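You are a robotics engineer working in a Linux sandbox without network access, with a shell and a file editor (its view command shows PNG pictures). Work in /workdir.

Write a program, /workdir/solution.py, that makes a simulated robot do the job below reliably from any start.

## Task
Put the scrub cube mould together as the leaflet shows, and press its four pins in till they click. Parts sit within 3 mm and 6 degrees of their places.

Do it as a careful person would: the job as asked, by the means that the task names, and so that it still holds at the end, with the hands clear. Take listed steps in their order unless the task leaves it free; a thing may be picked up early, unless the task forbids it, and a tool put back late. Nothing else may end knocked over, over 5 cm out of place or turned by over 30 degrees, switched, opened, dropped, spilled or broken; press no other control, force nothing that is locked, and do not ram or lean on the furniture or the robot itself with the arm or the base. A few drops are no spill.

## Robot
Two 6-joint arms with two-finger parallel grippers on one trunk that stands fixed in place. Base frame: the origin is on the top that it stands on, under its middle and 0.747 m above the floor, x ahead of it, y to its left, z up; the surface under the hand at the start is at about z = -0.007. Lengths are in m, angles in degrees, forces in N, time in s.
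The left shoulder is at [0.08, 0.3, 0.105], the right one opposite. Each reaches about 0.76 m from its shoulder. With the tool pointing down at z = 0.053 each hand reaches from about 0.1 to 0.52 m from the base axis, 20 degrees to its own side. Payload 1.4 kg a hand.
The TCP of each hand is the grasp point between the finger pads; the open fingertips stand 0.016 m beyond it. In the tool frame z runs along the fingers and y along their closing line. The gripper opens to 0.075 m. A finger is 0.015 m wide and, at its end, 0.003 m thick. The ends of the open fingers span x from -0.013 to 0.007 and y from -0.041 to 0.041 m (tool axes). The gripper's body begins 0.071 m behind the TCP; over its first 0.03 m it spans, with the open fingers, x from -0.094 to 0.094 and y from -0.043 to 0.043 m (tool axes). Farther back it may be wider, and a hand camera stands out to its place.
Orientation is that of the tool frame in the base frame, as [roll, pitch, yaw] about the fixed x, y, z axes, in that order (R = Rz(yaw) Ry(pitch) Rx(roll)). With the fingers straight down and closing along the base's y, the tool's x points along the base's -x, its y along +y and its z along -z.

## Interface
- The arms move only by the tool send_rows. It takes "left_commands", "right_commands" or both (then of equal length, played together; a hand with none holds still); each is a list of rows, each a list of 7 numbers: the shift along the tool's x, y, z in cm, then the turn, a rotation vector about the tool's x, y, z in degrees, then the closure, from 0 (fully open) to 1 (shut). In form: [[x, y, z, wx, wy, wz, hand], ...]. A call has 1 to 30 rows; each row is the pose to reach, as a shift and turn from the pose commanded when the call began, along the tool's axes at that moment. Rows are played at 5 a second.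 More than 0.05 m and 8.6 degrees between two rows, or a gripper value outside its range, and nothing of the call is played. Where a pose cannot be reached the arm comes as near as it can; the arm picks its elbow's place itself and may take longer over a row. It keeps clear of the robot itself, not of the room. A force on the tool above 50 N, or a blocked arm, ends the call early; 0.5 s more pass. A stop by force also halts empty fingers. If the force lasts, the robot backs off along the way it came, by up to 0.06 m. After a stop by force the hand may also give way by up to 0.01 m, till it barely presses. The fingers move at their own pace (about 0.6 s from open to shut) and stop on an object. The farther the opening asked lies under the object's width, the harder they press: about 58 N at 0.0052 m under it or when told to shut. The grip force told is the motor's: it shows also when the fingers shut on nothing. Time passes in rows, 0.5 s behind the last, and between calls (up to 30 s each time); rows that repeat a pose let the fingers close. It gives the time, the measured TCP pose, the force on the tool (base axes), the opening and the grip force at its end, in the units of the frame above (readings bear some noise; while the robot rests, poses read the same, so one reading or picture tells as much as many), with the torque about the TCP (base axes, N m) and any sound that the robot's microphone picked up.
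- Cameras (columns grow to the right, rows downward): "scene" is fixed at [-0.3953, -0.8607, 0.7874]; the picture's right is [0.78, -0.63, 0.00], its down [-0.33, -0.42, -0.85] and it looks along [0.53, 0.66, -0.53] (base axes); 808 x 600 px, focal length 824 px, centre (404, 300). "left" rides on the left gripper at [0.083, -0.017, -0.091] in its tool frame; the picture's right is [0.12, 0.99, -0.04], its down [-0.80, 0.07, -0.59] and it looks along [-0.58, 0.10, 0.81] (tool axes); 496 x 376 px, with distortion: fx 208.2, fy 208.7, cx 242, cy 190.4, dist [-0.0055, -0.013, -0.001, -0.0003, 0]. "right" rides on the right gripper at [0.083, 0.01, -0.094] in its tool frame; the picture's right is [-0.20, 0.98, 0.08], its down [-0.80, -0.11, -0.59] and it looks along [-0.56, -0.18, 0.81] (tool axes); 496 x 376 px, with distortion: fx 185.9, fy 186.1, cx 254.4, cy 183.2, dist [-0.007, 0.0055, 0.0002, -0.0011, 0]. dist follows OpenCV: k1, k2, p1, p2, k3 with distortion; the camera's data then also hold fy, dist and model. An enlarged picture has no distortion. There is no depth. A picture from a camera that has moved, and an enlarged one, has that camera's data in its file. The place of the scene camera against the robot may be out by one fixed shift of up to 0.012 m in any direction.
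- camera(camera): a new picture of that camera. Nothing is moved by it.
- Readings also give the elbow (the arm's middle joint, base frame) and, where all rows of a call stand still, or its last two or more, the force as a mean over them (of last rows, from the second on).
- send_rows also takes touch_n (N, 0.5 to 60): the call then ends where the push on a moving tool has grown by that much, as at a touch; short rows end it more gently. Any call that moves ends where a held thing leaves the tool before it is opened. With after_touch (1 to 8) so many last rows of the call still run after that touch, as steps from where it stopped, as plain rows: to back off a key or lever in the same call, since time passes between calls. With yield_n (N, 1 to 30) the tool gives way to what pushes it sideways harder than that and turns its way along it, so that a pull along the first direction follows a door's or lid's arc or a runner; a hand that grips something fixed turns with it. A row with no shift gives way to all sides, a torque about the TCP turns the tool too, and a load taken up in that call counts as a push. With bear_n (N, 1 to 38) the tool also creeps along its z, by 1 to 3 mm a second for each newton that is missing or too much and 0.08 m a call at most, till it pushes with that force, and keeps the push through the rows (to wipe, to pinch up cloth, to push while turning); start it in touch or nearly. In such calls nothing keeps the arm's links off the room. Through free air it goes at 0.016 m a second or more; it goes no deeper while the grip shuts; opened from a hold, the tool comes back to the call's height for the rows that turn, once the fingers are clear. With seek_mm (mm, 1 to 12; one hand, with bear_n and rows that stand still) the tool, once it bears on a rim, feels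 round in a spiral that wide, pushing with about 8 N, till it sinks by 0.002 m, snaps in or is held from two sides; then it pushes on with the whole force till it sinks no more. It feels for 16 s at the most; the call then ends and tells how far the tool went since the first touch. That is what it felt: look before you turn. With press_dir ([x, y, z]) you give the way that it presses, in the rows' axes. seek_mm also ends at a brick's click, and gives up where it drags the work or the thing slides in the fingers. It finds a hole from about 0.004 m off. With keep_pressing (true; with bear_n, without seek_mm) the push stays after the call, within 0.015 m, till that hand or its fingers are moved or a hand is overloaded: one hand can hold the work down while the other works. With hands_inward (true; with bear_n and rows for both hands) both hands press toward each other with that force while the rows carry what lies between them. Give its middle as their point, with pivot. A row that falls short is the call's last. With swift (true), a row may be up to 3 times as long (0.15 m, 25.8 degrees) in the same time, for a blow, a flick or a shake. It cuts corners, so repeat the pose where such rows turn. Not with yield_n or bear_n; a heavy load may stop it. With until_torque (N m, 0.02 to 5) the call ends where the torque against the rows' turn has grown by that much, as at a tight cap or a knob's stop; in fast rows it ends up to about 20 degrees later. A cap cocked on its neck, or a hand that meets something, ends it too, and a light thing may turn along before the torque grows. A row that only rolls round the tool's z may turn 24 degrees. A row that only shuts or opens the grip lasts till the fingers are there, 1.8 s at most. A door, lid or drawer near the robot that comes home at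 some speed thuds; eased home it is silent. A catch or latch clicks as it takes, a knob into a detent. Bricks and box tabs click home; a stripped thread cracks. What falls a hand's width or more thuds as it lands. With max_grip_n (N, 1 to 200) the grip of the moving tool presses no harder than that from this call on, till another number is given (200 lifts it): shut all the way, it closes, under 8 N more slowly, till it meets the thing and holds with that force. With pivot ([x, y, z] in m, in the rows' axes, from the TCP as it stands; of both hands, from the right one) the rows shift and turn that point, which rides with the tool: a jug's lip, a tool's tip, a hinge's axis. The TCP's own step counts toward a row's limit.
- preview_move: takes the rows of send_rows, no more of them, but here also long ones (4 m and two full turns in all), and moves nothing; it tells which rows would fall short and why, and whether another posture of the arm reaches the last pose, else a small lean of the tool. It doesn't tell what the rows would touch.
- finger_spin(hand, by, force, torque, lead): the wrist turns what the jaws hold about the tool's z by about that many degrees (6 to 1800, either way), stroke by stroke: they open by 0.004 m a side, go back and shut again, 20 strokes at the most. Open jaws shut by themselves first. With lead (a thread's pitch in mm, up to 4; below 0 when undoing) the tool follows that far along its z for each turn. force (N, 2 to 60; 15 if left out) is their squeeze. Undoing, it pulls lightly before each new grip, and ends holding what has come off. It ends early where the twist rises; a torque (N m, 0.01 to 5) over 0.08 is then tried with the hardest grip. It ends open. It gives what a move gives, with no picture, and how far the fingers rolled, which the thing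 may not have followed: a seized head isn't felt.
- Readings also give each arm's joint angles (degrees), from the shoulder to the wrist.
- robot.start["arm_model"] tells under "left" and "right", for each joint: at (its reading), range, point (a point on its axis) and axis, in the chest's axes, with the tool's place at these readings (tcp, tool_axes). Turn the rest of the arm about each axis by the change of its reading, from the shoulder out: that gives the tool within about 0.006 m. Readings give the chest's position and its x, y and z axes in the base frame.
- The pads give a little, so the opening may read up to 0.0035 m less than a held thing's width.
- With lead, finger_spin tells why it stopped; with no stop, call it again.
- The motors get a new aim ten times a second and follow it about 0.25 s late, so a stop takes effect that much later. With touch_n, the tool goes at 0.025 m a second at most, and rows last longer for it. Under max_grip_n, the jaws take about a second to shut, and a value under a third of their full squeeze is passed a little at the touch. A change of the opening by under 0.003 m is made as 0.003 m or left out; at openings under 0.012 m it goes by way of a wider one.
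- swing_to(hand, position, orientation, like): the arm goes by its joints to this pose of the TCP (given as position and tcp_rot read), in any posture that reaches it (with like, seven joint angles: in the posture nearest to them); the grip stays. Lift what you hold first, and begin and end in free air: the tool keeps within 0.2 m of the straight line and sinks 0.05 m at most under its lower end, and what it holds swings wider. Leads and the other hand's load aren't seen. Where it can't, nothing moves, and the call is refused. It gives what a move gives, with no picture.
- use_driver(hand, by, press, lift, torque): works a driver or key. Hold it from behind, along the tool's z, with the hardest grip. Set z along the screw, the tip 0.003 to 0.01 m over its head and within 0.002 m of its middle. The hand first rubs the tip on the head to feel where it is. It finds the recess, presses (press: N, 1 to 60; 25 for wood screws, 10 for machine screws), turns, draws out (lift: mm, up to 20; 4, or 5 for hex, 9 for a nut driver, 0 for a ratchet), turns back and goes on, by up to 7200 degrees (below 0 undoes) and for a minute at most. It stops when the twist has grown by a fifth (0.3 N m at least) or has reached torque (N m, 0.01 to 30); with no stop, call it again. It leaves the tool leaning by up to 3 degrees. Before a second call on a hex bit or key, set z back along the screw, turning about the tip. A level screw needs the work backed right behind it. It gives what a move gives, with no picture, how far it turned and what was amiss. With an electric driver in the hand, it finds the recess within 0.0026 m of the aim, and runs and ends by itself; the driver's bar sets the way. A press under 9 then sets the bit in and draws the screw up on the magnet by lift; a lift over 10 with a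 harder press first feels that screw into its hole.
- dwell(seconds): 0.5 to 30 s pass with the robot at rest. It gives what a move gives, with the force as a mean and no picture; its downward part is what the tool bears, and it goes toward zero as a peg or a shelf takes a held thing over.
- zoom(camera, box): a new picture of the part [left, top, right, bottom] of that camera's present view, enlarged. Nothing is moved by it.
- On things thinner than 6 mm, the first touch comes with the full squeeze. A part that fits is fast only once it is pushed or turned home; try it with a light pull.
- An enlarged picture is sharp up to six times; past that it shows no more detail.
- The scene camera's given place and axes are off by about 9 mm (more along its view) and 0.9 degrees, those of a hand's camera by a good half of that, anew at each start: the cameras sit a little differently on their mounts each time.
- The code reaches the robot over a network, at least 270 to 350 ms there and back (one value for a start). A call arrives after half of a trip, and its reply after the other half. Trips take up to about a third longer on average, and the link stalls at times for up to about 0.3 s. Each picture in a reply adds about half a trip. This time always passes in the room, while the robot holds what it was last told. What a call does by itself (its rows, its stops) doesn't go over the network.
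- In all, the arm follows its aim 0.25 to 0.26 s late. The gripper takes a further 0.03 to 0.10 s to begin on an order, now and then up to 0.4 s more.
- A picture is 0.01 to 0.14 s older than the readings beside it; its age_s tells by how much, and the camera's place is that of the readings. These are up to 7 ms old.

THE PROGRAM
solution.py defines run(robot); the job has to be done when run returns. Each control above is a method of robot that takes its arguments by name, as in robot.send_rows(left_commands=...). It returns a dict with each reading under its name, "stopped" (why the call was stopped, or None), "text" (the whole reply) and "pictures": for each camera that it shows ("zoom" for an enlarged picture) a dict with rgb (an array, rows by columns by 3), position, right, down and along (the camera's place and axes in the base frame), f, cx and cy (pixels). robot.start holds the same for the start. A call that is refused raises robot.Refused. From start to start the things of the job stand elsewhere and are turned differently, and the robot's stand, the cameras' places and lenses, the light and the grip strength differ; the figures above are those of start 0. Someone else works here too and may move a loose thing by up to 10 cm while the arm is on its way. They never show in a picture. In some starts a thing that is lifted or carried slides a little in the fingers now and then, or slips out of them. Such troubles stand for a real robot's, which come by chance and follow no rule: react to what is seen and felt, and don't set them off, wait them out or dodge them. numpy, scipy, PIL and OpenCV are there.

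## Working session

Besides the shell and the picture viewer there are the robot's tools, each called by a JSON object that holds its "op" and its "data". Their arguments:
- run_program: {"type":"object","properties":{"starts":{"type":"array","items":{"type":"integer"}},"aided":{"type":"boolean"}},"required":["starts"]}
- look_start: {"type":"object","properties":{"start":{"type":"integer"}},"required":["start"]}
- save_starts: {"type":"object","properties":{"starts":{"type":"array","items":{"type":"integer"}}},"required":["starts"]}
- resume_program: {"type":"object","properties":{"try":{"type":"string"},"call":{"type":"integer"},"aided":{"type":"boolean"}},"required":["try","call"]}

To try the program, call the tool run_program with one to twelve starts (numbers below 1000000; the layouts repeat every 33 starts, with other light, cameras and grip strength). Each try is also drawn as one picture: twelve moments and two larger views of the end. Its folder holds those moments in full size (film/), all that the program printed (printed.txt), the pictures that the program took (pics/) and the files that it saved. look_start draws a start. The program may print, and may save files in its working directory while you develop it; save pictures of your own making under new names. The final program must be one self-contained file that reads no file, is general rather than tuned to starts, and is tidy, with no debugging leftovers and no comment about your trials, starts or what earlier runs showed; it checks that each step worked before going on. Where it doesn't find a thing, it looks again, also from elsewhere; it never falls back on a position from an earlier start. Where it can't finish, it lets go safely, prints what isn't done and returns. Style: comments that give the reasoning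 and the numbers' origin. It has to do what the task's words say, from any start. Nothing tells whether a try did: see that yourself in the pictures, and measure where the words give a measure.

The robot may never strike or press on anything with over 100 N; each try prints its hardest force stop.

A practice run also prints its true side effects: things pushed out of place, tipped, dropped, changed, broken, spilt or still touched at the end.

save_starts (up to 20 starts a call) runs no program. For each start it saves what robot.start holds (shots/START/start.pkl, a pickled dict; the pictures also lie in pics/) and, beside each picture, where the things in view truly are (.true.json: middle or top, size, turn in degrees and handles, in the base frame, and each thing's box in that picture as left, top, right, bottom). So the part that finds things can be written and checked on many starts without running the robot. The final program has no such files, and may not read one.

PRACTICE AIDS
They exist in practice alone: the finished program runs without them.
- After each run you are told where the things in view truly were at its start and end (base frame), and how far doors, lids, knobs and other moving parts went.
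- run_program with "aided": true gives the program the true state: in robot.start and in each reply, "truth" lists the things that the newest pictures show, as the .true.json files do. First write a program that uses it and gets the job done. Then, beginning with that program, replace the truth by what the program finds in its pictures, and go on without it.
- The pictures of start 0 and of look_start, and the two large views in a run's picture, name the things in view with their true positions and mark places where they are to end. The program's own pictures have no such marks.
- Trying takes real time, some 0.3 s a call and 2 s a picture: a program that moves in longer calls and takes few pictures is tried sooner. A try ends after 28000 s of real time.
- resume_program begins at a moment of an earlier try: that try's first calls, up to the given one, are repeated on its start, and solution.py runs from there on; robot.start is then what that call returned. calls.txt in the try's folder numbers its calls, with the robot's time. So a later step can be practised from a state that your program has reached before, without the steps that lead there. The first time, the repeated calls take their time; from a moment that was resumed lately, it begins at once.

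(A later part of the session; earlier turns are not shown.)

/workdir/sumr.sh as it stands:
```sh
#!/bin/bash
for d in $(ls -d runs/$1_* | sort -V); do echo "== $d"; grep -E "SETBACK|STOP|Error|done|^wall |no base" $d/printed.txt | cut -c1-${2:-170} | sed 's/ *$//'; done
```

```bash
cd /workdir && ls && wc -l src/*.py && ./sumr.sh 018 | cut -c1-220 | head -150
```

```text
__pycache__
build.sh
dev.py
exp
mkresume.py
mont.py
par.sh
pics
pr.sh
runs
shots
show.py
solution.py
src
start0
sub.py
sumr.sh
tab.py
tr.py
v
   92 src/a_kin.py
  171 src/b_shapes.py
  206 src/c_vision.py
  214 src/d_arm.py
  105 src/e_room.py
  187 src/f_find.py
  205 src/g_bench.py
   83 src/h_plan.py
  216 src/i_hands.py
  183 src/j_job.py
   46 src/z_log.py
 1708 total
== runs/018_start1
[147] SETBACK the long divider stood proud
[171] SETBACK the long divider stood proud
[195] SETBACK the long divider stood proud
not done: the long divider stood proud
wall 666 cpu 19 calls 196
== runs/018_start2
[71] SETBACK not all of the long plates are to be seen
[472] SETBACK the pin isn't where it was
[563] SETBACK the fingers haven't closed on the pin as they should
[618] SETBACK the pin can't be made out between the fingers
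[627] SETBACK the pin can't be made out between the fingers
[632] SETBACK the pin can't be made out between the fingers
not done: the pin can't be made out between the fingers
wall 2087 cpu 155 calls 633
== runs/018_start4
[453] SETBACK the mould isn't where it was
[467] SETBACK the mould isn't where it was
[481] SETBACK the mould isn't where it was
not done: the mould isn't where it was
wall 1651 cpu 73 calls 482
== runs/018_start6
[331] SETBACK the pin isn't where it was
[528] SETBACK the pin isn't to be seen in its place
[552] SETBACK the pin isn't to be seen in its place
[576] SETBACK the pin isn't to be seen in its place
not done: the pin isn't to be seen in its place
wall 2077 cpu 119 calls 577
== runs/018_start10
[454] SETBACK the fingers have met something beside the pin
[472] SETBACK the fingers have met something beside the pin
[490] SETBACK the fingers have met something beside the pin
not done: the fingers have met something beside the pin
wall 1682 cpu 90 calls 491
== runs/018_start13
[384] SETBACK the pin hasn't gone home
[402] SETBACK the pin hasn't gone home
[468] SETBACK the fingers have met something beside the pin
[497] SETBACK the pin isn't where it was
[699] SETBACK the mould isn't where it was
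[715] SETBACK the mould isn't where it was
[731] SETBACK the mould isn't where it was
not done: the mould isn't where it was
wall 2705 cpu 282 calls 732
== runs/018_start20
[427] STOP None ["left hand out of reach, approached as far as the arm can: row 3 (row 3: the arm would meet the robot's body; short by 0.003 m and 0.0 degrees)", "left j
[427] SETBACK the left arm was stopped: out of reach
[507] STOP None ["left hand out of reach, approached as far as the arm can: row 2 (row 2: the arm would meet the robot's body; short by 0.008 m and 1.0 degrees)", "left j
[507] SETBACK the left arm was stopped: out of reach
[524] STOP None ["left hand out of reach, approached as far as the arm can: row 4 (row 4: the arm would meet the robot's body; short by 0.009 m and 0.0 degrees)", "left j
[524] SETBACK the left arm was stopped: out of reach
[541] STOP None ["left hand out of reach, approached as far as the arm can: row 3 (row 3: the arm would meet the robot's body; short by 0.007 m and 1.0 degrees)", "left j
[541] SETBACK the left arm was stopped: out of reach
not done: the left arm was stopped: out of reach
wall 1984 cpu 128 calls 542
== runs/018_start27
[500] SETBACK the fingers have met something beside the pin
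[511] SETBACK no arm can take a pin from where it is
[523] SETBACK no arm can take a pin from where it is
not done: no arm can take a pin from where it is
wall 1862 cpu 91 calls 524
```

```bash
cd /workdir && cat src/j_job.py src/i_hands.py
```

```text
# ---------------------------------------------------------------- the job

class Job(Hands):
    def __init__(self, robot):
        super().__init__(robot)
        self.aim = None  # where the held part was meant to go, in the base's frame
        self.known = set()  # the kinds of parts that have been looked for since the last setback

    def open_seats(self, name):
        """Where the leaflet has parts of this kind that are still missing, in the base's frame."""
        if name == "pin":
            seats = shift(*(grid((-1, 1), (-1, 1)).T * HOLE * self.unit).T, (EAR[2] + HEAD_HALF + PIN_PROUD) * self.unit)
        elif PLATES[name][4]:
            seats = [shift(0, y * self.unit, -GROOVE_DEPTH * self.unit) for y, width in GROOVES if 0 < width - PLATES[name][2] < 2]
        else:
            seats = [shift(x=x * self.unit) @ turn(Z, 90 * DEG) for x, width in UP_NOTCHES if 0 < width - PLATES[name][2] < 2]
        taken = [part.pose for part in self.built if part.shape.name == name]
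        return [seat for seat in seats if all(norm(seat[:2, 3] - pose[:2, 3]) > 0.01 for pose in taken)]

    def moves(self, parts, goals, grips):
        """For each goal that can be served, the best way to bring one of the parts there with one of these grips."""
        shape, best = parts[0].shape, {}
        for arm in self.arms:
            picks = [easiest(arm, shape, [part.pose], grips.poses @ grips.offset, grips.opening, self.boxes(arm, part)) for part in parts]
            takes, starts = (np.array(values) for values in zip(*picks))
            takes += grips.merits
            for tool in self.failed_grips:
                apart = inv(tool) @ starts @ grips.poses @ grips.offset
                takes -= 12 * ((norm(apart[..., :3, 3]) < 0.012) & (np.trace(apart, 0, -2, -1) > 2 + 2 * math.cos(20 * DEG)))
            usable = np.flatnonzero(takes.max(0) > -np.inf)
            for i, goal in enumerate(goals if len(usable) else ()):
                boxes = self.boxes(arm, parts[0] if len(parts) == 1 else None)
                puts, ends = easiest(arm, shape, [goal], grips.poses[usable], grips.width + GAPE, boxes)
                merits = takes[:, usable] + puts
                p, k = np.unravel_index(merits.argmax(), merits.shape)
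                if merits.max() > (best[i].merit if i in best else -np.inf):
                    spin = inv(parts[p].pose) @ starts[p, usable[k]]
                    best[i] = Move(merits.max(), arm, parts[p], spin @ grips.poses[usable[k]], grips, ends[k] @ inv(spin))
        return best

    def lies(self, seats, without=None):
        """For each heading, a free place for a pin to lie on or beside the tray, and the merit of setting it in from there."""
        arm, shape, boxes = self.arms[0], self.shapes["pin"], self.boxes(self.arms[0], without)
        x, y, yaw = grid((-170, -81, 0, 81), (-18, 24, 67), np.arange(0, 360, 15) * DEG)
        on_tray = np.abs(x) < TRAY[0]
        lies = (self.tray[0].pose @ shift(x * self.unit, y * self.unit, (TRAY[2] * on_tray + HEAD_RADIUS) * self.unit) @ turn(Z, yaw)
                @ turn(Y, 90 * DEG) @ shift(z=-(PIN_TIP + HEAD_HALF) / 2 * self.unit))
        grips = setting_grips(shape)
        puts = grips.merits + easiest(arm, shape, seats, grips.poses, grips.opening, boxes)[0]
        slanting = np.isfinite(puts) & (grips.poses[:, Z, Z] > -0.72)
        tools = lies[:, None, None] @ turn(Z, np.array([[0], [math.pi]])) @ grips.poses[slanting]
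        merits = (ease(arm, tools, grips.opening, boxes) + puts[slanting]).max((1, 2), initial=LAST_RESORT)
        merits -= 3 * ~on_tray  # the tray's rim keeps a pin from rolling away
        axes = apply(lies, np.outer(np.linspace(PIN_TIP, HEAD_HALF, 6), (0, 0, self.unit)))
        for pose, low, high in boxes:
            if apply(pose, high)[Z] > self.table + 0.008:
                local = apply(inv(pose), axes)
                merits[norm(local - np.clip(local, low, high)).min(1) < 0.012] = -np.inf
        best = merits.reshape(-1, 24).argmax(0) * 24 + np.arange(24)
        return lies[best], merits[best]

    def fetch(self, name):
        """Pick up a part of this kind in such a way that it can be set in or, failing that, laid better."""
        if name not in self.known or not self.loose_parts(name):
            self.take_stock(name)
        parts, seats = self.loose_parts(name), self.base @ np.array(self.open_seats(name))
        if not parts:
            raise Setback(f"no {name} is to be seen")
        moves = list(self.moves(parts, seats, setting_grips(self.shapes[name])).values())
        # The seat that is hardest to serve gets the first choice of the parts.
        move = min((move for move in moves if move.merit > LAST_RESORT), key=lambda move: move.merit, default=None)
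        if move is None:
            for pin in parts if name == "pin" else ():
                lies, merits = self.lies(seats, pin)
                moves += [move._replace(merit=move.merit + merits[i]) for grips in carrying_grips(pin.shape)
                          for i, move in self.moves([pin], lies, grips).items()]
            move = max(moves, key=lambda move: move.merit, default=None)
        if move is None:
            raise Setback(f"no arm can take a {name} from where it is")
        dbg("MOVE", name, move.arm.hand, "%.1f" % move.merit, move.part.pose[:3, 3] / MM, "lean", round(math.acos(min(1, -move.grip[Z, Z])) / DEG), "w", round(move.kind.width / MM), twist(move.kind.offset)[[1, 5]] / (MM, DEG), (inv(self.base) @ move.goal)[:3, 3] / MM)
        self.aim = inv(self.base) @ move.goal
        self.pick(move)

    def deliver(self, arm):
        """Set the held part into the mould; a pin that can't be, as it is held, is laid on the tray for a better grip."""
        shape = arm.held
        self.see_held(arm, None, 6)

        def best_of(goals, merits):
            choices = [easiest(arm, shape, [goal], inv(arm.hold)[None], arm.width + GAPE, self.boxes(arm)) for goal in goals]
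            return max(((ease[0] + merit, pose[0]) for (ease, pose), merit in zip(choices, merits)), key=lambda choice: choice[0])

        seats = np.array(self.open_seats(shape.name))
        merit, goal = best_of(self.base @ seats, -4 * (norm(seats[:, :3, 3] - self.aim[:3, 3]) > 0.01))
        dbg("DELIVER", "%.1f" % merit)
        if merit > (LAST_RESORT if shape.name == "pin" else -np.inf):
            self.place(arm, inv(self.base) @ goal)
            return
        merit, goal = best_of(*self.lies(self.base @ seats)) if shape.name == "pin" else (merit, goal)
        if merit == -np.inf:
            raise Setback(f"the {shape.name} can't be set in as it is held")
        dbg("LAY", "%.1f" % merit, goal[:3, 3] / MM, goal[:3, Z])
        self.lay_down(arm, goal)

    def bring_home(self, name):
        """See to it that the part set in last is all the way down."""
        part = self.built[-1]
        if name == "pin":
            # Push fits take up to 32 N, and a quarter of the commanded force is lost to the joints' friction.
            clicked = self.press(apply(part.pose, (0, 0, HEAD_HALF * self.unit)), 48)
            rises = self.rises(part) + PIN_PROUD * self.unit
            if rises.max() > (4 if clicked else 1.5) * MM:
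                raise Setback("the pin hasn't gone home")
            part.pose[Z, 3] -= PIN_PROUD * self.unit
        else:
            rises = self.rises(part)
            if rises.max() > 3 * MM:
                self.press(apply(part.pose, feet(part.shape)[rises.argmax()] / 2 + (0, 0, part.shape.height)) + (0, 0, rises.max()), 12)
                raise Setback(f"the {name} stood proud")
        self.unchecked = False

    def take_stock(self, name):
        """Look for the missing parts of this kind and of the kind that shares its tray."""
        if name == "pin":
            self.survey_pins(len(self.open_seats(name)))
            self.known.add(name)
            return
        kinds = [kind for kind in PLATES if PLATES[kind][4] == PLATES[name][4]]
        self.survey({kind: len(self.open_seats(kind)) for kind in kinds})
        self.place_tray()
        if not self.tray:
            raise Setback("not all of the long plates are to be seen")
        self.known.update(kinds)

    def recover(self):
        """After a setback: raise the hands, see what they hold, and trust no place before it has been seen again."""
        self.known = set()
        for arm in self.arms:
            arm.set_opening(arm.opening)
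            with contextlib.suppress(Setback):
                check_grip(arm)
            if arm.pose[Z, 3] < self.table + TALLEST + FINGERTIP:
                self.withdraw(arm)
        self.find_mould()

    def next_step(self):
        """What the leaflet has next, as a function and its argument; None when the mould is finished."""
        if self.unchecked:
            return self.bring_home, self.built[-1].shape.name
        for arm in self.arms:
            if arm.held is not None:
                return self.deliver, arm
        return next(((self.fetch, name) for name in [*PLATES, "pin"] if self.open_seats(name)), None)

    def work(self):
        self.set_up()
        setbacks = total = 0
        while step := self.next_step():
            try:
                if setbacks:
                    self.recover()
                save_state(self)
                count = len(self.built)
                step[0](step[1])
                setbacks, total = 0, total * (count == len(self.built))
            except (Setback, self.arms[0].robot.Refused) as setback:
                dbg("SETBACK", setback)
                setbacks += 1
                total += 1
                if setbacks > 2 or total > 5:
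                    raise


def run(robot):
    job = Job(robot)
    try:
        job.work()
        job.find_mould()
        print("done")
    except Setback as setback:
        print("not done:", setback)


# ---------------------------------------------------------------- handling

HOVER = 0.004  # the gap at which a hand or its load is steered over the place where it is to go down
# Where a part is tried in turn when it doesn't go in: mm along the pads, mm across them, degrees of yaw. The camera
# tells least of a pin's tip along the pads, and of a plate's far end, which the fingers hide.
PIN_TRIES = [(0, 0, 0), (0, 0, 0), (2.5, 0, 0), (-2.5, 0, 0), (5, 0, 0), (-5, 0, 0)]
PLATE_TRIES = [(0, 0, 0), (0, 0, 0), (0, 0, 0.4), (0, 0, -0.4), (0, 0.8, 0), (0, -0.8, 0), (1.2, 0, 0), (-1.2, 0, 0)]
IN_PADS = (1, 0, 1, 0, 1, 0)  # the shifts and the turn that a part is free to make between the pads


def steer(arm, measure, tolerance, points=((0, 0, FINGERTIP),), rounds=5):
    """Bring the tool to the goal that measure gives each time anew, till these points of it are near enough."""
    for _ in range(rounds):
        goal = measure()
        misses = apply(arm.pose, points) - apply(goal, points)
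        dbg("   steer", misses.ravel() / MM)
        if norm(misses[:, :2]).max() < tolerance and np.abs(misses[:, Z]).max() < tolerance + 1.5 * MM:
            break
        (arm.slide if norm(misses).max() > 0.007 else arm.nudge)(goal)
        tolerance *= 1.15
    return goal


def check_grip(arm):
    # The thinnest part is 4 mm thick, and the pads give by about one.
    if arm.held is not None and arm.width < 1.5 * MM:
        name, arm.held = arm.held.name, None
        raise Setback(f"the {name} has slipped out of the fingers")


def feet(shape):
    """A pin's tip, or the two ends of a plate's lower edge."""
    if shape.name == "pin":
        return np.array([(0, 0, PIN_TIP * shape.unit)])
    return np.array([(-shape.half_length, 0, 0), (shape.half_length, 0, 0)])


class Hands(Bench):
    def refit(self, arm, part, reach):
        """The pose of a loose part as the hand's camera now sees it."""
        pin = part.shape.name == "pin"
        picture = arm.look(apply(part.pose, 1.3 * part.shape.points) if pin else None)
        if pin:
            attitude = frame(part.pose[:3, :3])
            place, share = fit([picture], [Part(part.shape, attitude)], frame(origin=part.pose[:3, 3]), (4, 4, 2, 2, 2, 6), reach,
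                               self.others(part))
            pose = place @ attitude
        else:
            # What one arm has seen may be as much as 8 mm elsewhere for the other.
            guesses = part.pose @ shift(y=np.array([0, -reach, reach]) * MM)
            pose, _ = best_fit([picture], part.shape, guesses, (8, 4, 1.5, 0.2, 0.2, 2), 6, self.others(part))
            pose, share = fit_standing(picture, part.shape, pose, self.others(part))
        dbg("refit", gap(part.pose, pose) / np.repeat([MM, DEG], 3), "%.2f" % share)
        if share < 0.5:
            raise Setback(f"the {part.shape.name} isn't where it was")
        return pose

    def pick(self, move):
        arm, part, shape, grip = move.arm, move.part, move.part.shape, move.grip @ move.kind.offset
        tool = part.pose @ grip
        over = shift(z=apply(part.pose, shape.points)[:, Z].max() - apply(tool, (0, 0, FINGERTIP))[Z] + 2 * HOVER)
        self.failed_grips.append(tool)
        self.travel(arm, arm.joints_for(shift(z=LIFT) @ tool), opening=move.kind.opening)
        part.pose[:] = self.refit(arm, part, 7)
        arm.slide(over @ part.pose @ grip)
        part.pose[:] = self.refit(arm, part, 2)
        tool = part.pose @ grip
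        steer(arm, lambda: over @ tool, 1.2 * MM)
        arm.sink(tool, 1.5 * MM)
        if norm(gap(arm.pose, tool)[:3]) > 9 * MM:
            raise Setback(f"the fingers have met something beside the {shape.name}")
        steer(arm, lambda: tool, (1.2 if shape.name == "pin" else 2.5) * MM, rounds=2)
        arm.set_opening(0.0)
        dbg("gripped", arm.width / MM, gap(tool, arm.pose) / np.repeat([MM, DEG], 3))
        if abs(arm.width + MM - move.kind.width) > 1.5 * MM + 0.05 * move.kind.width:
            arm.set_opening(move.kind.opening)
            raise Setback(f"the fingers haven't closed on the {shape.name} as they should")
        self.forget(part)
        arm.held, arm.hold = shape, motion(twist(inv(arm.pose) @ tool) * IN_PADS) @ inv(move.grip)
        arm.slide(shift(z=LIFT) @ tool, 0.008)
        check_grip(arm)
        self.failed_grips.pop()

    def let_go(self, arm):
        arm.slide(arm.pose)
        arm.set_opening(min(arm.width + GAPE, FULL_OPENING))
        arm.held = None
        self.withdraw(arm)

    def withdraw(self, arm):
        """Raise the hand as far as it goes straight up, by LIFT at most."""
        poses = shift(z=np.linspace(0, LIFT, 11)) @ arm.pose
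        arm.slide(poses[max(0, np.cumprod(arm.slack(arm.joints_for(poses)) > 0).sum() - 1)], 0.008)

    def see_held(self, arm, picture, reach):
        """The pose in the tool of the held part, which may have slid and turned in the plane of the pads."""
        shape = arm.held
        check_grip(arm)
        if shape.name == "pin":
            picture, reach = arm.look(apply(arm.pose @ arm.hold, 1.3 * shape.points)), 2
        elif picture is None:
            picture = arm.look()
        slips, best = sorted(grid((0, -4, 4, -8, 8), (0, -4, 4, 8, 12), (0, -8, 8, -16, 16)).T, key=norm), (None, 0)
        for x, z, angle in slips:
            guess = arm.pose @ shift(x * MM, 0, z * MM) @ turn(Y, angle * DEG)
            best = max(best, fit([picture], [Part(shape, arm.hold)], guess, (3, 0.3, 3, 0.2, 4, 0.3), reach, self.mould()),
                       key=lambda result: result[1])
            if best[1] > 0.68:
                break
        slip = twist(inv(arm.pose) @ best[0]) if best[1] > 0.45 else None
        dbg("held", None if slip is None else slip / np.repeat([MM, DEG], 3), "%.2f" % best[1])
        if slip is None:
            raise Setback(f"the {shape.name} can't be made out between the fingers")
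        seen, arm.hold = motion(slip) @ arm.hold, motion(slip * IN_PADS) @ arm.hold
        return seen

    def see_mould(self, picture, reach, load=()):
        base, share = fit([picture], self.built, self.base, (4, 4, 3, 0.5, 0.5, 1.5), reach, load)
        dbg("mould", twist(inv(self.base) @ base) / np.repeat([MM, DEG], 3), "%.2f" % share)
        if share < 0.55:
            raise Setback("the mould isn't where it was")
        self.base = base

    def place(self, arm, seat):
        """Set the held part into this seat of the mould."""
        shape, ends = arm.held, feet(arm.held)
        if shape.name == "pin":
            depth, tries = (-HEAD_HALF - PIN_TIP - PIN_PROUD) * self.unit, PIN_TRIES
        else:
            depth, tries = (GROOVE_DEPTH if PLATES[shape.name][4] else PLATES[shape.name][3]) * self.unit, PLATE_TRIES

        def seated(reach=2):
            """The tool's pose with the part in its seat. Both are seen from one place, so the camera's errors drop out."""
            picture = arm.look()
            hold = self.see_held(arm, picture, reach)
            self.see_mould(picture, reach, [Part(shape, arm.pose @ hold)])
            return self.base @ seat @ inv(hold)

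        self.travel(arm, arm.joints_for(shift(z=LIFT) @ self.base @ seat @ inv(arm.hold)))
        for along, aside, yaw in tries:
            goal = seated(6)
            across = unit(goal[:3, Y] * (1, 1, 0))
            over = np.r_[MM * (along * np.cross(across, (0, 0, 1)) + aside * across) + (0, 0, depth + HOVER), 0, 0, yaw * DEG]
            arm.slide(shift(z=2 * MM) @ nudged(goal, over))
            goal = steer(arm, lambda: nudged(seated(), over), 0.75 * MM, apply(arm.hold, ends))
            # 7 mm too far makes the soft arm push with about 3 N.
            arm.sink(goal, depth + HOVER + 0.007)
            # Little is seen of a part that is in, so the hold measured before is the truer one.
            hold, goal = arm.hold, seated(3)
            heights = (apply(arm.pose @ arm.hold, ends) - apply(goal @ arm.hold, ends))[:, Z]
            dbg("   at", (apply(inv(goal @ arm.hold) @ arm.pose @ arm.hold, ends) - ends).ravel() / MM, arm.force)
            if heights.max() < min(0.6 * depth, 0.012):
                self.built.append(Part(shape, seat))
                self.unchecked = True
                self.let_go(arm)
                return
            arm.hold = hold
            arm.slide(shift(z=depth + 2 * HOVER - heights.min()) @ arm.pose)
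        raise Setback(f"the {shape.name} doesn't go in")

    def lay_down(self, arm, pose):
        """Lay the held pin down at this pose."""
        self.travel(arm, arm.joints_for(shift(z=LIFT) @ pose @ inv(arm.hold)))
        goal = pose @ inv(self.see_held(arm, None, 6))
        arm.slide(shift(z=2 * HOVER) @ goal)
        arm.sink(goal, 0.005)
        dbg("laid", gap(goal, arm.pose)[:3] / MM, arm.force)
        self.loose.append(Part(arm.held, unspun(pose)))
        self.let_go(arm)

    def press(self, point, most):
        """Push down on this point of the mould with the shut fingertips, with this force at most, till a click."""
        tools = shift(*point) @ pointing_down(np.arange(0, 360, 15) * DEG) @ shift(PINCH[X, 3], 0, -FINGERTIP - HOVER)
        merits = np.array([ease(arm, self.base @ tools, 0, self.boxes(arm), 0.015) - norm(apply(self.base, point) - arm.shoulder[:3, 3])
                           for arm in self.arms])
        if merits.max() == -np.inf:
            raise Setback("no hand reaches the place to press")
        arm, tool = self.arms[merits.max(1).argmax()], tools[merits.max(0).argmax()]
        self.travel(arm, arm.joints_for(shift(z=0.015) @ self.base @ tool), opening=0.0)

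        def measure(reach=2):
            self.see_mould(arm.look(), reach)
            return self.base @ tool

        arm.slide(shift(z=2 * MM) @ measure(6))
        arm.sink(steer(arm, measure, 1.0 * MM), HOVER)
        joints, arm.heard_click = arm.joints_for(arm.command), False
        for force in range(4, most + 1, 4):
            arm.push(joints, (force - 2, force))
            off = apply(arm.pose, (0, 0, FINGERTIP)) - apply(self.base @ tool, (0, 0, FINGERTIP))
            dbg("push", force, off / MM, arm.force, arm.reply.get("heard"))
            # Farther aside than this, the fingertips are about to slide off.
            if arm.heard_click or norm(off[:2]) > 0.007:
                break
        arm.push(joints, np.linspace(force, 0, 6))
        self.withdraw(arm)
        return arm.heard_click

    def rises(self, part):
        """How far the feet of a part of the mould stand above their places, seen from a slant."""
        shape, middle = part.shape, apply(self.base @ part.pose, part.shape.points.mean(0))
        arm = self.arms[int(middle[Y] < 0)]
        slant = (lambda sights: sights[:, Z]) if shape.name == "pin" else lambda sights: np.abs(sights @ (self.base @ part.pose)[:3, Y])
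        self.view(arm, middle, (0.24, 0.28), lambda postures, sights: slant(sights))
        picture = arm.look(apply(self.base, self.built[0].shape.points))
        self.see_mould(picture, 6)
        rest = [Part(other.shape, self.base @ other.pose) for other in self.built if other is not part]
        guesses = self.base @ part.pose @ shift(z=np.array([0, 5, 10, -5, -10]) * MM)
        pose, share = best_fit([picture], shape, guesses, (0.5, 0.3, 5, 0.3, 2, 0.2), 3, rest)
        rises = apply(inv(self.base @ part.pose) @ pose, feet(shape))[:, Z] - feet(shape)[:, Z]
        dbg("rises", shape.name, rises / MM, "%.2f" % share)
        if share < 0.5:
            raise Setback(f"the {shape.name} isn't to be seen in its place")
        return rises
```

```bash
cd /workdir && cat src/a_kin.py src/b_shapes.py src/d_arm.py
```

```text
"""Put the scrub cube mould together and press its four pins home.

The fits are closer than the arms' readings are true, so the hand cameras do the measuring. Edge models of the
parts are fitted to the pictures: first the base's, from several sides, which tells how each arm errs; then each
part's before it is gripped; then the held part's and the mould's in one picture, to steer the one into the other.
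Lengths are in m and angles in radians unless MM or DEG stands beside them. Poses are 4 x 4 matrices.
"""
import contextlib
import copy
import itertools
import math
from typing import NamedTuple

import cv2
import numpy as np
from numpy.linalg import inv
from scipy.optimize import least_squares
from scipy.spatial.transform import Rotation

MM, DEG = 0.001, math.pi / 180
X, Y, Z = 0, 1, 2


class Setback(Exception):
    """A step has not worked; it may on another attempt."""


# ---------------------------------------------------------------- poses

def norm(v):
    return np.linalg.norm(v, axis=-1)


def unit(v):
    return np.asarray(v, float) / np.expand_dims(norm(v) + 1e-12, -1)


def frame(axes=np.eye(3), origin=(0, 0, 0)):
    pose = np.zeros(np.broadcast_shapes(np.shape(axes)[:-2], np.shape(origin)[:-1]) + (4, 4))
    pose[..., :3, :3], pose[..., :3, 3], pose[..., 3, 3] = axes, origin, 1
    return pose


def shift(x=0.0, y=0.0, z=0.0):
    return frame(origin=np.stack(np.broadcast_arrays(x, y, z), -1))


def turn(axis, angle):
    pose = frame(origin=np.zeros(np.shape(angle) + (3,)))
    i, j = (axis + 1) % 3, (axis + 2) % 3
    pose[..., i, i] = pose[..., j, j] = np.cos(angle)
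    pose[..., j, i], pose[..., i, j] = np.sin(angle), -np.sin(angle)
    return pose


def motion(x):
    """The pose given by a shift and a rotation vector; twist is the reverse."""
    return frame(cv2.Rodrigues(np.array(x[3:6], float))[0], x[:3])


def twist(pose):
    return np.concatenate([pose[..., :3, 3], Rotation.from_matrix(pose[..., :3, :3]).as_rotvec()], -1)


def nudged(pose, x):
    """The pose shifted along the room's axes and turned about them, round its own origin; gap is the reverse."""
    return frame(motion(x)[:3, :3] @ pose[:3, :3], pose[:3, 3] + x[:3])


def gap(pose, goal):
    return twist(frame(goal[:3, :3] @ pose[:3, :3].T, goal[:3, 3] - pose[:3, 3]))


def straight(pose, goal, length, angle):
    """Poses on the straight way to the goal, no farther apart than this."""
    way = gap(pose, goal)
    count = math.ceil(max(norm(way[:3]) / length, norm(way[3:]) / angle) + 1e-6)
    return np.array([nudged(pose, way * k / count) for k in range(1, count + 1)])


def apply(pose, points):
    moved = np.asarray(points, float) @ np.swapaxes(pose[..., :3, :3], -1, -2)
    return moved + (pose[:3, 3] if pose.ndim == 2 else pose[..., None, :3, 3])


def grid(*values):
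    """Every combination of the values, one array for each argument."""
    return np.array(list(itertools.product(*values)), float).T


def yaw_of(pose):
    return math.atan2(pose[Y, X], pose[X, X])


# ---------------------------------------------------------------- the kit

# Sizes in mm of a kit of scale 1, measured on enlarged pictures; a kit's own scale is found at run time.
# Base: origin in the middle of its top, x along the grooves. Plate: origin in the middle of its foot, x along it.
BASE_HALF = (108.4, 105.4)
BASE_HEIGHT = 18.0
GROOVE_DEPTH = 10.0
CHAMFER = 1.1
GROOVES = [(-63.3, 10.7), (-20.1, 4.7), (20.1, 4.7), (63.3, 10.7)]  # middle, width
GROOVE_HALF_LENGTH = 99.0
HOLE = (83.4, 88.4)
HOLE_RADIUS = 4.4
NOTCH_DEPTH = 18.3
LEAD_IN = (1.6, 4.0)
UP_NOTCHES = [(-83.4, 11.4), (-40.2, 5.4), (0.0, 5.4), (40.2, 5.4), (83.4, 11.4)]
DOWN_NOTCHES = [(-63.3, 11.2), (-20.1, 5.2), (20.1, 5.2), (63.3, 11.2)]
EAR = (101.4, 10.0, 10.0)  # outer end, half width, height
# Pin: origin in the middle of its head, z toward the head's top. Profiles are given as (radius, z).
HEAD_RADIUS, HEAD_HALF, SHAFT_RADIUS, PIN_TIP = 9.03, 15.6, 4.0, -35.6
PIN_HEAD = [(7.7, -HEAD_HALF), (HEAD_RADIUS, -13.8), (HEAD_RADIUS, 12.4), (7.1, HEAD_HALF)]
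PIN_SHAFT = [(2.5, PIN_TIP), (SHAFT_RADIUS, -32.6), (SHAFT_RADIUS, -HEAD_HALF)]
PIN_PROUD = 10.0  # how far above its place a pin rests before it is pressed
TRAY = (116.5, 118.5, 5.0, 10.0)  # half length, half width, heights of the floor and the rim
TRAY_SLOTS = (-40.0, 3.0, 46.0, 89.0)
RACK = (-88.0, 96.0, 11.0, 29.0)  # middle, half length, half width, top
RACK_HOLES = (-75.0, -25.0, 25.0, 75.0)
# In the leaflet's order: colour, half length, thickness, height, whether the notches open upward, whether it has ears.
PLATES = {"side wall": ("purple", 98.4, 10.0, 46.2, True, False), "long divider": ("green", 98.4, 4.0, 46.2, True, False),
          "end wall": ("blue", 75.3, 10.0, 36.2, False, True), "cross divider": ("yellow", 75.3, 4.0, 36.2, False, False)}


class Shape:
    """Points along a part's edges, each with the two faces that meet there; boxes that fill it; hulls that hold it."""

    def __init__(self, name, colour, scale):
        self.name, self.colour, self.unit = name, colour, scale * MM
        self.rows, self.boxes, self.hulls = [], [], []

    def edge(self, a, b, n1, n2, convex=True, spacing=2.5):
        a, b, n1, n2 = (np.array(v, float) for v in (a, b, n1, n2))
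        n1, n2, along = unit(n1), unit(n2), unit(b - a)
        sign = -1.0 if convex else 1.0
        into1, into2 = sign * unit(n2 - n1 * (n1 @ n2)), sign * unit(n1 - n2 * (n1 @ n2))
        count = max(1, round(norm(b - a) / spacing))
        for k in range(count):
            self.rows.append([(a + (b - a) * (k + 0.5) / count) * self.unit, along, n1, n2, into1, into2])

    def prism(self, outline, half):
        """A plate with this anticlockwise x-z outline, from y = -half to half."""
        outline = np.array(outline, float)
        steps = np.roll(outline, -1, 0) - outline
        normals = [(dz, 0, -dx) for dx, dz in steps]
        for i, (x, z) in enumerate(outline):
            x2, z2 = outline[i] + steps[i]
            for side in (-1, 1):
                self.edge((x, side * half, z), (x2, side * half, z2), normals[i], (0, side, 0))
            convex = steps[i - 1][0] * steps[i][1] > steps[i - 1][1] * steps[i][0]
            self.edge((x, 0.7 - half, z), (x, half - 0.7, z), normals[i - 1], normals[i], convex, 1.0)

    def mouth(self, corners, top, spacing=2.5):
        """A chamfered opening in a top face; corners run anticlockwise round its bore."""
        for a, b in zip(corners, np.roll(corners, -1, 0)):
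            inward = unit([a[1] - b[1], b[0] - a[0], 0])
            slope = inward + (0, 0, 1)
            self.edge((*a, top - CHAMFER), (*b, top - CHAMFER), slope, inward, True, spacing)
            self.edge((*a, top) - CHAMFER * inward, (*b, top) - CHAMFER * inward, (0, 0, 1), slope, True, spacing)

    def hole(self, x, y, top):
        turn = np.linspace(0, 2 * np.pi, 20, endpoint=False)
        self.mouth(np.c_[x + HOLE_RADIUS * np.cos(turn), y + HOLE_RADIUS * np.sin(turn)], top)

    def finish(self):
        self.points, self.along, self.n1, self.n2, self.into1, self.into2 = np.reshape(self.rows, (-1, 6, 3)).swapaxes(0, 1)
        self.boxes, self.hulls = (np.reshape(boxes, (-1, 2, 3)) * self.unit for boxes in (self.boxes, self.hulls))
        return self


def base_shape(scale):
    shape = Shape("base", "white", scale)
    a, b = BASE_HALF
    for side in (-1, 1):
        shape.edge((-a, side * b, 0), (a, side * b, 0), (0, 0, 1), (0, side, 0))
        shape.edge((side * a, -b, 0), (side * a, b, 0), (0, 0, 1), (side, 0, 0))
        for other in (-1, 1):
            shape.hole(side * HOLE[0], other * HOLE[1], 0)
    for y, width in GROOVES:
        shape.mouth(np.array([(-1, -1), (1, -1), (1, 1), (-1, 1)]) * (GROOVE_HALF_LENGTH, width / 2) + (0, y), 0, 3.5)
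    shape.boxes.append([(-a, -b, -BASE_HEIGHT), (a, b, -CHAMFER)])
    shape.hulls.append([(-a, -b, -BASE_HEIGHT), (a, b, 0)])
    return shape.finish()


def plate_shape(name, scale):
    colour, half_length, thickness, height, notches_up, ears = PLATES[name]
    shape = Shape(name, colour, scale)
    half = thickness / 2
    outline, left = [(-half_length, 0)], -half_length
    boxes = [(-half_length, half_length, NOTCH_DEPTH, height)]
    for x, width in UP_NOTCHES if notches_up else DOWN_NOTCHES:
        a, b = x - width / 2, x + width / 2
        outline += [(a - LEAD_IN[0], 0), (a, LEAD_IN[1]), (a, NOTCH_DEPTH), (b, NOTCH_DEPTH), (b, LEAD_IN[1]), (b + LEAD_IN[0], 0)]
        boxes += [(left, a, LEAD_IN[1], NOTCH_DEPTH + 1), (left + LEAD_IN[0], a - LEAD_IN[0], 0, NOTCH_DEPTH)]
        left = b
    boxes += [(left, half_length, LEAD_IN[1], NOTCH_DEPTH + 1), (left + LEAD_IN[0], half_length, 0, NOTCH_DEPTH)]
    outline += [(half_length, 0), (half_length, height), (-half_length, height)]
    if notches_up:
        outline = [(x, height - z) for x, z in outline[::-1]]
        boxes = [(a, b, height - top, height - foot) for a, b, foot, top in boxes]
    shape.prism(outline, half)
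    shape.boxes = [[(a, -half, foot), (b, half, top)] for a, b, foot, top in boxes]
    shape.hulls.append([(-half_length, -half, 0), (half_length, half, height)])
    if ears:
        for a, b in ((-EAR[0], -half_length), (half_length, EAR[0])):
            shape.prism([(a, 0), (b, 0), (b, EAR[2]), (a, EAR[2])], EAR[1])
            shape.hole(math.copysign(HOLE[1], a), 0, EAR[2])
            shape.boxes.append([(a, -EAR[1], 0), (b, EAR[1], EAR[2] - CHAMFER)])
            shape.hulls.append([(a, -EAR[1], 0), (b, EAR[1], EAR[2])])
    shape.half_length, shape.thickness, shape.height = np.array([half_length, thickness, height]) * shape.unit
    return shape.finish()


def pin_shape(scale):
    shape = Shape("pin", "red", scale)
    for profile in (PIN_HEAD, PIN_SHAFT):
        rim = [(r, 0, z) for r, z in profile]
        normals = [(0, 0, -1), *[(dz, 0, -dr) for dr, dz in np.diff(profile, axis=0)], (0, 0, 1)]
        for angle in np.arange(0, 360, 10) * DEG:
            here, following = (apply(turn(Z, angle + step * DEG), rim) for step in (0, 10))
            before, after = (apply(turn(Z, angle + step * DEG), normals) for step in (-5, 5))
            for i in range(len(rim) - (profile is PIN_SHAFT)):
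                shape.edge(here[i], following[i], after[i], after[i + 1], spacing=0.7)
            for i in range(1, len(rim)):
                shape.edge(here[i - 1], here[i], before[i], after[i], spacing=0.7)
    shape.boxes += [[(-x, -y, -14), (x, y, 12.4)] for x, y in ((6.2, 6.2), (8, 3.5), (3.5, 8))]
    shape.hulls += [[(-r, -r, foot), (r, r, HEAD_HALF)] for r, foot in ((8.5, -HEAD_HALF), (SHAFT_RADIUS, PIN_TIP))]
    shape.thickness = 2 * HEAD_RADIUS * shape.unit
    return shape.finish()


def tray_shape(scale):
    """The tray of the long plates, with its rim, their holders and the pins' rack; x runs along the plates."""
    shape = Shape("tray", None, scale)
    a, b, floor, rim = TRAY
    shape.hulls = [[(-a, -b, 0), (a, b, floor)], [(-RACK[1], RACK[0] - RACK[2], 0), (RACK[1], RACK[0] + RACK[2], RACK[3])],
                   [(-a, -b, 0), (a, 4 - b, rim)], [(-a, b - 4, 0), (a, b, rim)],
                   [(-a, -b, 0), (4 - a, b, rim)], [(a - 4, -b, 0), (a, b, rim)]]
    shape.hulls += [[(x - 7, y - 8, 0), (x + 7, y + 8, 18)] for x in (-42, 42) for y in TRAY_SLOTS]
    return shape.finish()


def fingertips_shape(width):
    """The ends of the two fingers as their own camera sees them, in the tool's frame."""
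    shape = Shape("fingertips", "black", 1.0)
    for side in (-1, 1):
        y = side * width / 2 / MM
        shape.edge((7, y + side * 3.2, 14.5), (7, y + side * 6.8, -6), (1, 0, 0), (0, side, 0.15), spacing=1.5)
        shape.edge((7, y + side, 16), (7, y + side * 2, 16), (1, 0, 0), (0, 0, 1), spacing=0.2)
        shape.edge((5, y, 15.5), (-3, y, 15.5), (0, -side, 0), (0, 0, 1), spacing=1.0)
        shape.edge((-6.3, y, 13), (-21.7, y, -6), (0, -side, 0), (-1, 0, 1), spacing=1.7)
    return shape.finish()


class Part(NamedTuple):
    shape: Shape
    pose: np.ndarray


def hulls_of(parts):
    return [(part.pose, low, high) for part in parts for low, high in part.shape.hulls]


# ---------------------------------------------------------------- the arms

# From arm_model, with the upper arm upright, the forearm level and the tool down: for each joint the step from the
# joint before, its axis, and its reading in that posture. The seven readings include one of a joint that isn't there.
JOINTS = [0, 1, 3, 4, 5, 6]
SHOULDER_REACH, UPPER_ARM, FOREARM, WRIST_DROP = 0.02, 0.264, (0.245, 0.060), 0.074
LINKS = [(shift(), Z), (shift(x=SHOULDER_REACH), Y), (shift(z=UPPER_ARM), Y), (shift(FOREARM[0], 0, FOREARM[1]), Y),
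         (shift(z=-WRIST_DROP), X), (shift(), Z)]
UPRIGHT = np.array([0, 0, 90, 90, 90, 0]) * DEG
WRIST_TO_TOOL = shift(-0.044, 0, -0.1663) @ turn(Y, math.pi)
FULL_OPENING = 0.075
FINGERTIP = 0.016
# The links' weights (link, centre, kg) are estimates; how far each joint sags beyond its reading for each N m of
# their torque was fitted to hand-camera pictures of the base.
WEIGHTS = [(1, (0, 0, 0.132), 1.2), (2, (0.122, 0, 0.03), 0.9), (3, (0.04, 0, -0.074), 0.45), (4, (0, 0, -0.035), 0.35),
           (5, (0, 0, -0.086), 0.6)]
SAG = np.array([0, 0.08, 0.08, 0.38, 0.8, 0]) * DEG
STIFFNESS = np.array([80, 80, 80, 10, 10, 10])  # N m for each radian that a joint lags its command, measured by pressing


class Arm:
    """One arm. Poses given to it and told by it are true ones, as far as its calibration knows."""

    def __init__(self, robot, hand):
        self.robot, self.hand = robot, hand
        start, side = robot.start, 1 if hand == "left" else -1
        model = start["arm_model"][hand]
        self.senses = np.array([-side, 1, 1, 1, side, side])
        self.limits = np.array(model["range"])[JOINTS] * DEG
        self.shoulder = shift(model["point"][0][X], model["point"][0][Y], start["chest position"][Z])
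        self.joint_errors, self.mount_error, self.foot_error = np.zeros(6), np.eye(4), np.eye(4)
        self.calibrated, self.gains = False, np.ones(3)
        self.opening, self.held, self.hold = FULL_OPENING, None, None  # hold: the held part's pose in the tool
        self.command, self.heard_click = None, False
        self.read(start)
        self.lens = Picture(start["pictures"][hand])
        self.told_mount = inv(self.reading) @ self.lens.pose

    def links(self, joints):
        """The frames of the six links and of the tool."""
        angles, frames = (joints - UPRIGHT) * self.senses, [self.shoulder]
        for i, (step, axis) in enumerate(LINKS):
            frames.append(frames[-1] @ step @ turn(axis, angles[..., i]))
        return frames[1:] + [frames[-1] @ WRIST_TO_TOOL]

    def pose_at(self, joints):
        return self.links(joints)[-1]

    def joints_for(self, pose):
        """The one posture, elbow up, that the joints' ranges may allow; NaN where the arm is too short."""
        wrist = inv(self.shoulder) @ pose @ inv(WRIST_TO_TOOL)
        heading = np.arctan2(wrist[..., Y, 3], wrist[..., X, 3])
        w = turn(Z, -heading) @ wrist
        pitch, roll = np.arctan2(w[..., 0, 2], w[..., 2, 2]), -np.arcsin(np.clip(w[..., 1, 2], -1, 1))
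        spin = np.arctan2(w[..., 1, 0], w[..., 1, 1])
        out, up = w[..., X, 3] - SHOULDER_REACH + WRIST_DROP * np.sin(pitch), w[..., Z, 3] + WRIST_DROP * np.cos(pitch)
        span = np.hypot(out, up)
        cosine = (UPPER_ARM ** 2 + span ** 2 - norm(FOREARM) ** 2) / (2 * UPPER_ARM * span)
        upper = np.arctan2(out, up) - np.where(np.abs(cosine) < 1, np.arccos(np.clip(cosine, -1, 1)), np.nan)
        fore = math.atan2(FOREARM[1], FOREARM[0]) - np.arctan2(up - UPPER_ARM * np.cos(upper), out - UPPER_ARM * np.sin(upper))
        return np.stack([heading, upper, fore - upper, pitch - fore, roll, spin], -1) * self.senses + UPRIGHT

    def slack(self, joints):
        """How far a true posture is from the nearest end of a joint's range."""
        read = joints - self.joint_errors
        return np.nan_to_num(np.minimum(read - self.limits[:, 0], self.limits[:, 1] - read).min(-1), nan=-1.0)

    def torques(self, joints, loads):
        """The torques about the joints from forces on the links, each given as (link, point in it, force)."""
        links, torques = self.links(joints), np.zeros(6)
        origins = np.array([link[:3, 3] for link in links[:6]])
        axes = np.array([link[:3, axis] for link, (_, axis) in zip(links, LINKS)]) * self.senses[:, None]
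        for link, point, force in loads:
            torques += (np.cross(apply(links[link], point) - origins, force) * axes).sum(1) * (np.arange(6) <= link)
        return torques

    def sag(self, joints):
        return SAG * self.torques(joints, [(link, centre, (0, 0, -9.81 * mass)) for link, centre, mass in WEIGHTS])

    @property
    def joints(self):
        read = self.joints_for(self.reading)
        return read + self.joint_errors + self.sag(read)

    @property
    def pose(self):
        return self.pose_at(self.joints)

    @property
    def mount(self):
        return self.told_mount @ self.mount_error

    def reading_for(self, joints):
        read = joints - self.joint_errors
        return self.pose_at(read - self.sag(read))

    def read(self, reply):
        axes = Rotation.from_euler("xyz", reply[self.hand + "_tcp_rot"], degrees=True).as_matrix()
        self.reading = self.foot_error @ frame(axes, reply[self.hand + "_position"])
        self.width, self.force = reply[self.hand + "_gripper_width"], np.array(reply[self.hand + "_force"])
        self.heard_click |= any(word in str(reply.get("heard")) for word in ("click", "snap"))
        self.reply = reply

    def anchor(self):
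        """Rows count from the commanded pose, which isn't told, at the start or after a stop; this sets it."""
        self.command, told = self.reading, inv(self.foot_error) @ self.reading
        angles = Rotation.from_matrix(told[:3, :3]).as_euler("xyz", degrees=True)
        self.read(self.robot.swing_to(hand=self.hand, position=told[:3, 3].tolist(), orientation=angles.tolist()))

    def restand(self, change):
        """Take it that the whole arm stands this much elsewhere on the table."""
        self.foot_error, self.shoulder, self.reading, self.command = (
            change @ pose for pose in (self.foot_error, self.shoulder, self.reading, self.command))

    def play(self, commands, **options):
        """Send these commanded poses as rows."""
        if self.command is None:
            self.anchor()
        # A way that begins where the tool is may begin more than a row's length from where it was told to be.
        commands = [*straight(self.command, commands[0], 0.04, 8 * DEG), *commands[1:]]
        # Twenty rows turn by less than half a turn, so their rotation vectors don't wrap round.
        for first in range(0, len(commands), 20):
            part = np.array(commands[first:first + 20])
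            steps = twist(inv(self.command) @ part)
            rows = np.c_[steps[:, :3] * 100, steps[:, 3:] / DEG, np.full(len(part), 1 - self.opening / FULL_OPENING)]
            self.read(self.robot.send_rows(**{self.hand + "_commands": rows.tolist()}, **options))
            self.command = part[-1]
            if self.reply["stopped"] or "out of reach" in self.reply["text"]:
                dbg("STOP", self.reply["stopped"], [l for l in self.reply["text"].split("\n") if not l.startswith(("left_", "right_", "chest", "time"))])
                self.command = None
                raise Setback(f"the {self.hand} arm was stopped: {self.reply['stopped'] or 'out of reach'}")

    def steps(self, start, end, length=0.03, angle=7 * DEG):
        """Postures on the joints' straight way, with the tool moving no farther than this between them."""
        poses = self.pose_at(np.linspace(start, end, 11))
        moves = twist(inv(poses[:-1]) @ poses[1:])
        count = math.ceil(10 * max(norm(moves[:, :3]).max() / length, norm(moves[:, 3:]).max() / angle) + 1e-6)
        return np.linspace(start, end, count + 1)[1:]

    def follow(self, postures):
        way = np.concatenate([self.steps(a, b) for a, b in zip([self.joints] + postures, postures)])
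        self.play([self.reading_for(joints) for joints in (*way, way[-1], way[-1])])
        # After a long turn the wrist may still be on its way.
        for _ in range(3):
            if norm(gap(self.reading, self.command)[3:]) > 1.7 * DEG:
                self.play([self.command] * 2)

    def slide(self, goal, step=0.01):
        """Go straight to a nearby pose."""
        postures = self.joints_for(straight(self.pose, goal, step, 5 * DEG))
        if self.slack(postures).min() < 0:
            raise Setback(f"the {self.hand} arm doesn't reach")
        self.play([self.reading_for(joints) for joints in postures])

    def nudge(self, goal):
        """Make up for the millimetres by which friction keeps the tool from its command."""
        # Correcting it all, or the least tilt, would only make the sticking joints hunt.
        way = gap(self.pose, goal)
        way[3:5] *= np.abs(way[3:5]) > 0.6 * DEG
        self.play([nudged(self.command, 0.8 * way)])

    def sink(self, goal, beyond):
        """Lower the command slowly to this far under the goal's height, keeping the side steps that nudges have added."""
        depth = self.command[Z, 3] - self.reading[Z, 3] + self.pose[Z, 3] - goal[Z, 3] + beyond
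        self.play(straight(self.command, shift(z=-depth) @ self.command, 0.003, DEG))

    def push(self, joints, forces):
        """Command the soft joints so far beyond this posture that the fingertips press down with each force in turn."""
        lead = self.torques(joints, [(6, (0, 0, FINGERTIP), (0, 0, -1))]) / STIFFNESS
        self.play(self.pose_at(np.clip(joints + np.outer(forces, lead), *(self.limits + (DEG, -DEG)).T)))

    def set_opening(self, opening, **options):
        if self.command is None:
            self.anchor()
        self.opening = opening
        self.play([self.command] * 3, **options)

    def look(self, around=None):
        """A picture without distortion; enlarged to show little more than these points, if any are given."""
        size = self.lens.size
        low, high = np.zeros(2), size
        if around is not None:
            uv = self.lens.pixels(apply(inv(self.pose @ self.mount), around))
            part = size * np.clip(((np.ptp(uv, axis=0) + 30) / size).max(), 1 / 5, 1)
            low = np.clip((uv.min(0) + uv.max(0) - part) / 2, 0, size - part)
            high = low + part
        reply = self.robot.zoom(camera=self.hand, box=[int(v) for v in (*low, *high)])
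        picture = Picture(reply["pictures"]["zoom"], self.gains)
        self.reading = self.foot_error @ picture.pose @ inv(self.told_mount)
        picture.pose = self.pose @ self.mount
        for piece in gripper_pieces(self.width):
            if around is not None and self.held is not None:
                # Of what lies between the fingers, only their fronts hide anything.
                picture.hide(apply(inv(self.mount), piece[piece[:, X] > 0]), 0.5 * MM)
            else:
                picture.hide(apply(inv(self.mount), piece), 1.5 * MM if self.calibrated else 6 * MM)
        keep("pic", pose=picture.pose, gains=self.gains, mount=self.mount, width=self.width, hand=self.hand, hidden=np.packbits(picture.hidden))
        return picture


def finger_section(z):
    """A finger at this z of the tool, measured on pictures (mm): its front, its back and its thickness."""
    return 7.0, np.interp(z, (-63, -52, -10, 16), (-88, -88, -27, -4)), np.interp(z, (-63, -53, -11, 16), (24, 24, 7.7, 3))


def gripper_pieces(width):
    """The corners of convex pieces that make up what the hand's camera sees of its gripper."""
    pieces = [grid((-92, 11), (-50, 50), (-88, -58)).T * MM]
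    for side, ends in itertools.product((-1, 1), ((16, -11), (-11, -53, -63))):
        pieces.append(np.array([(x, side * (width / 2 / MM + y), z) for z in ends for x in finger_section(z)[:2]
                                for y in (0, finger_section(z)[2] + 1)]) * MM)
    return pieces
```

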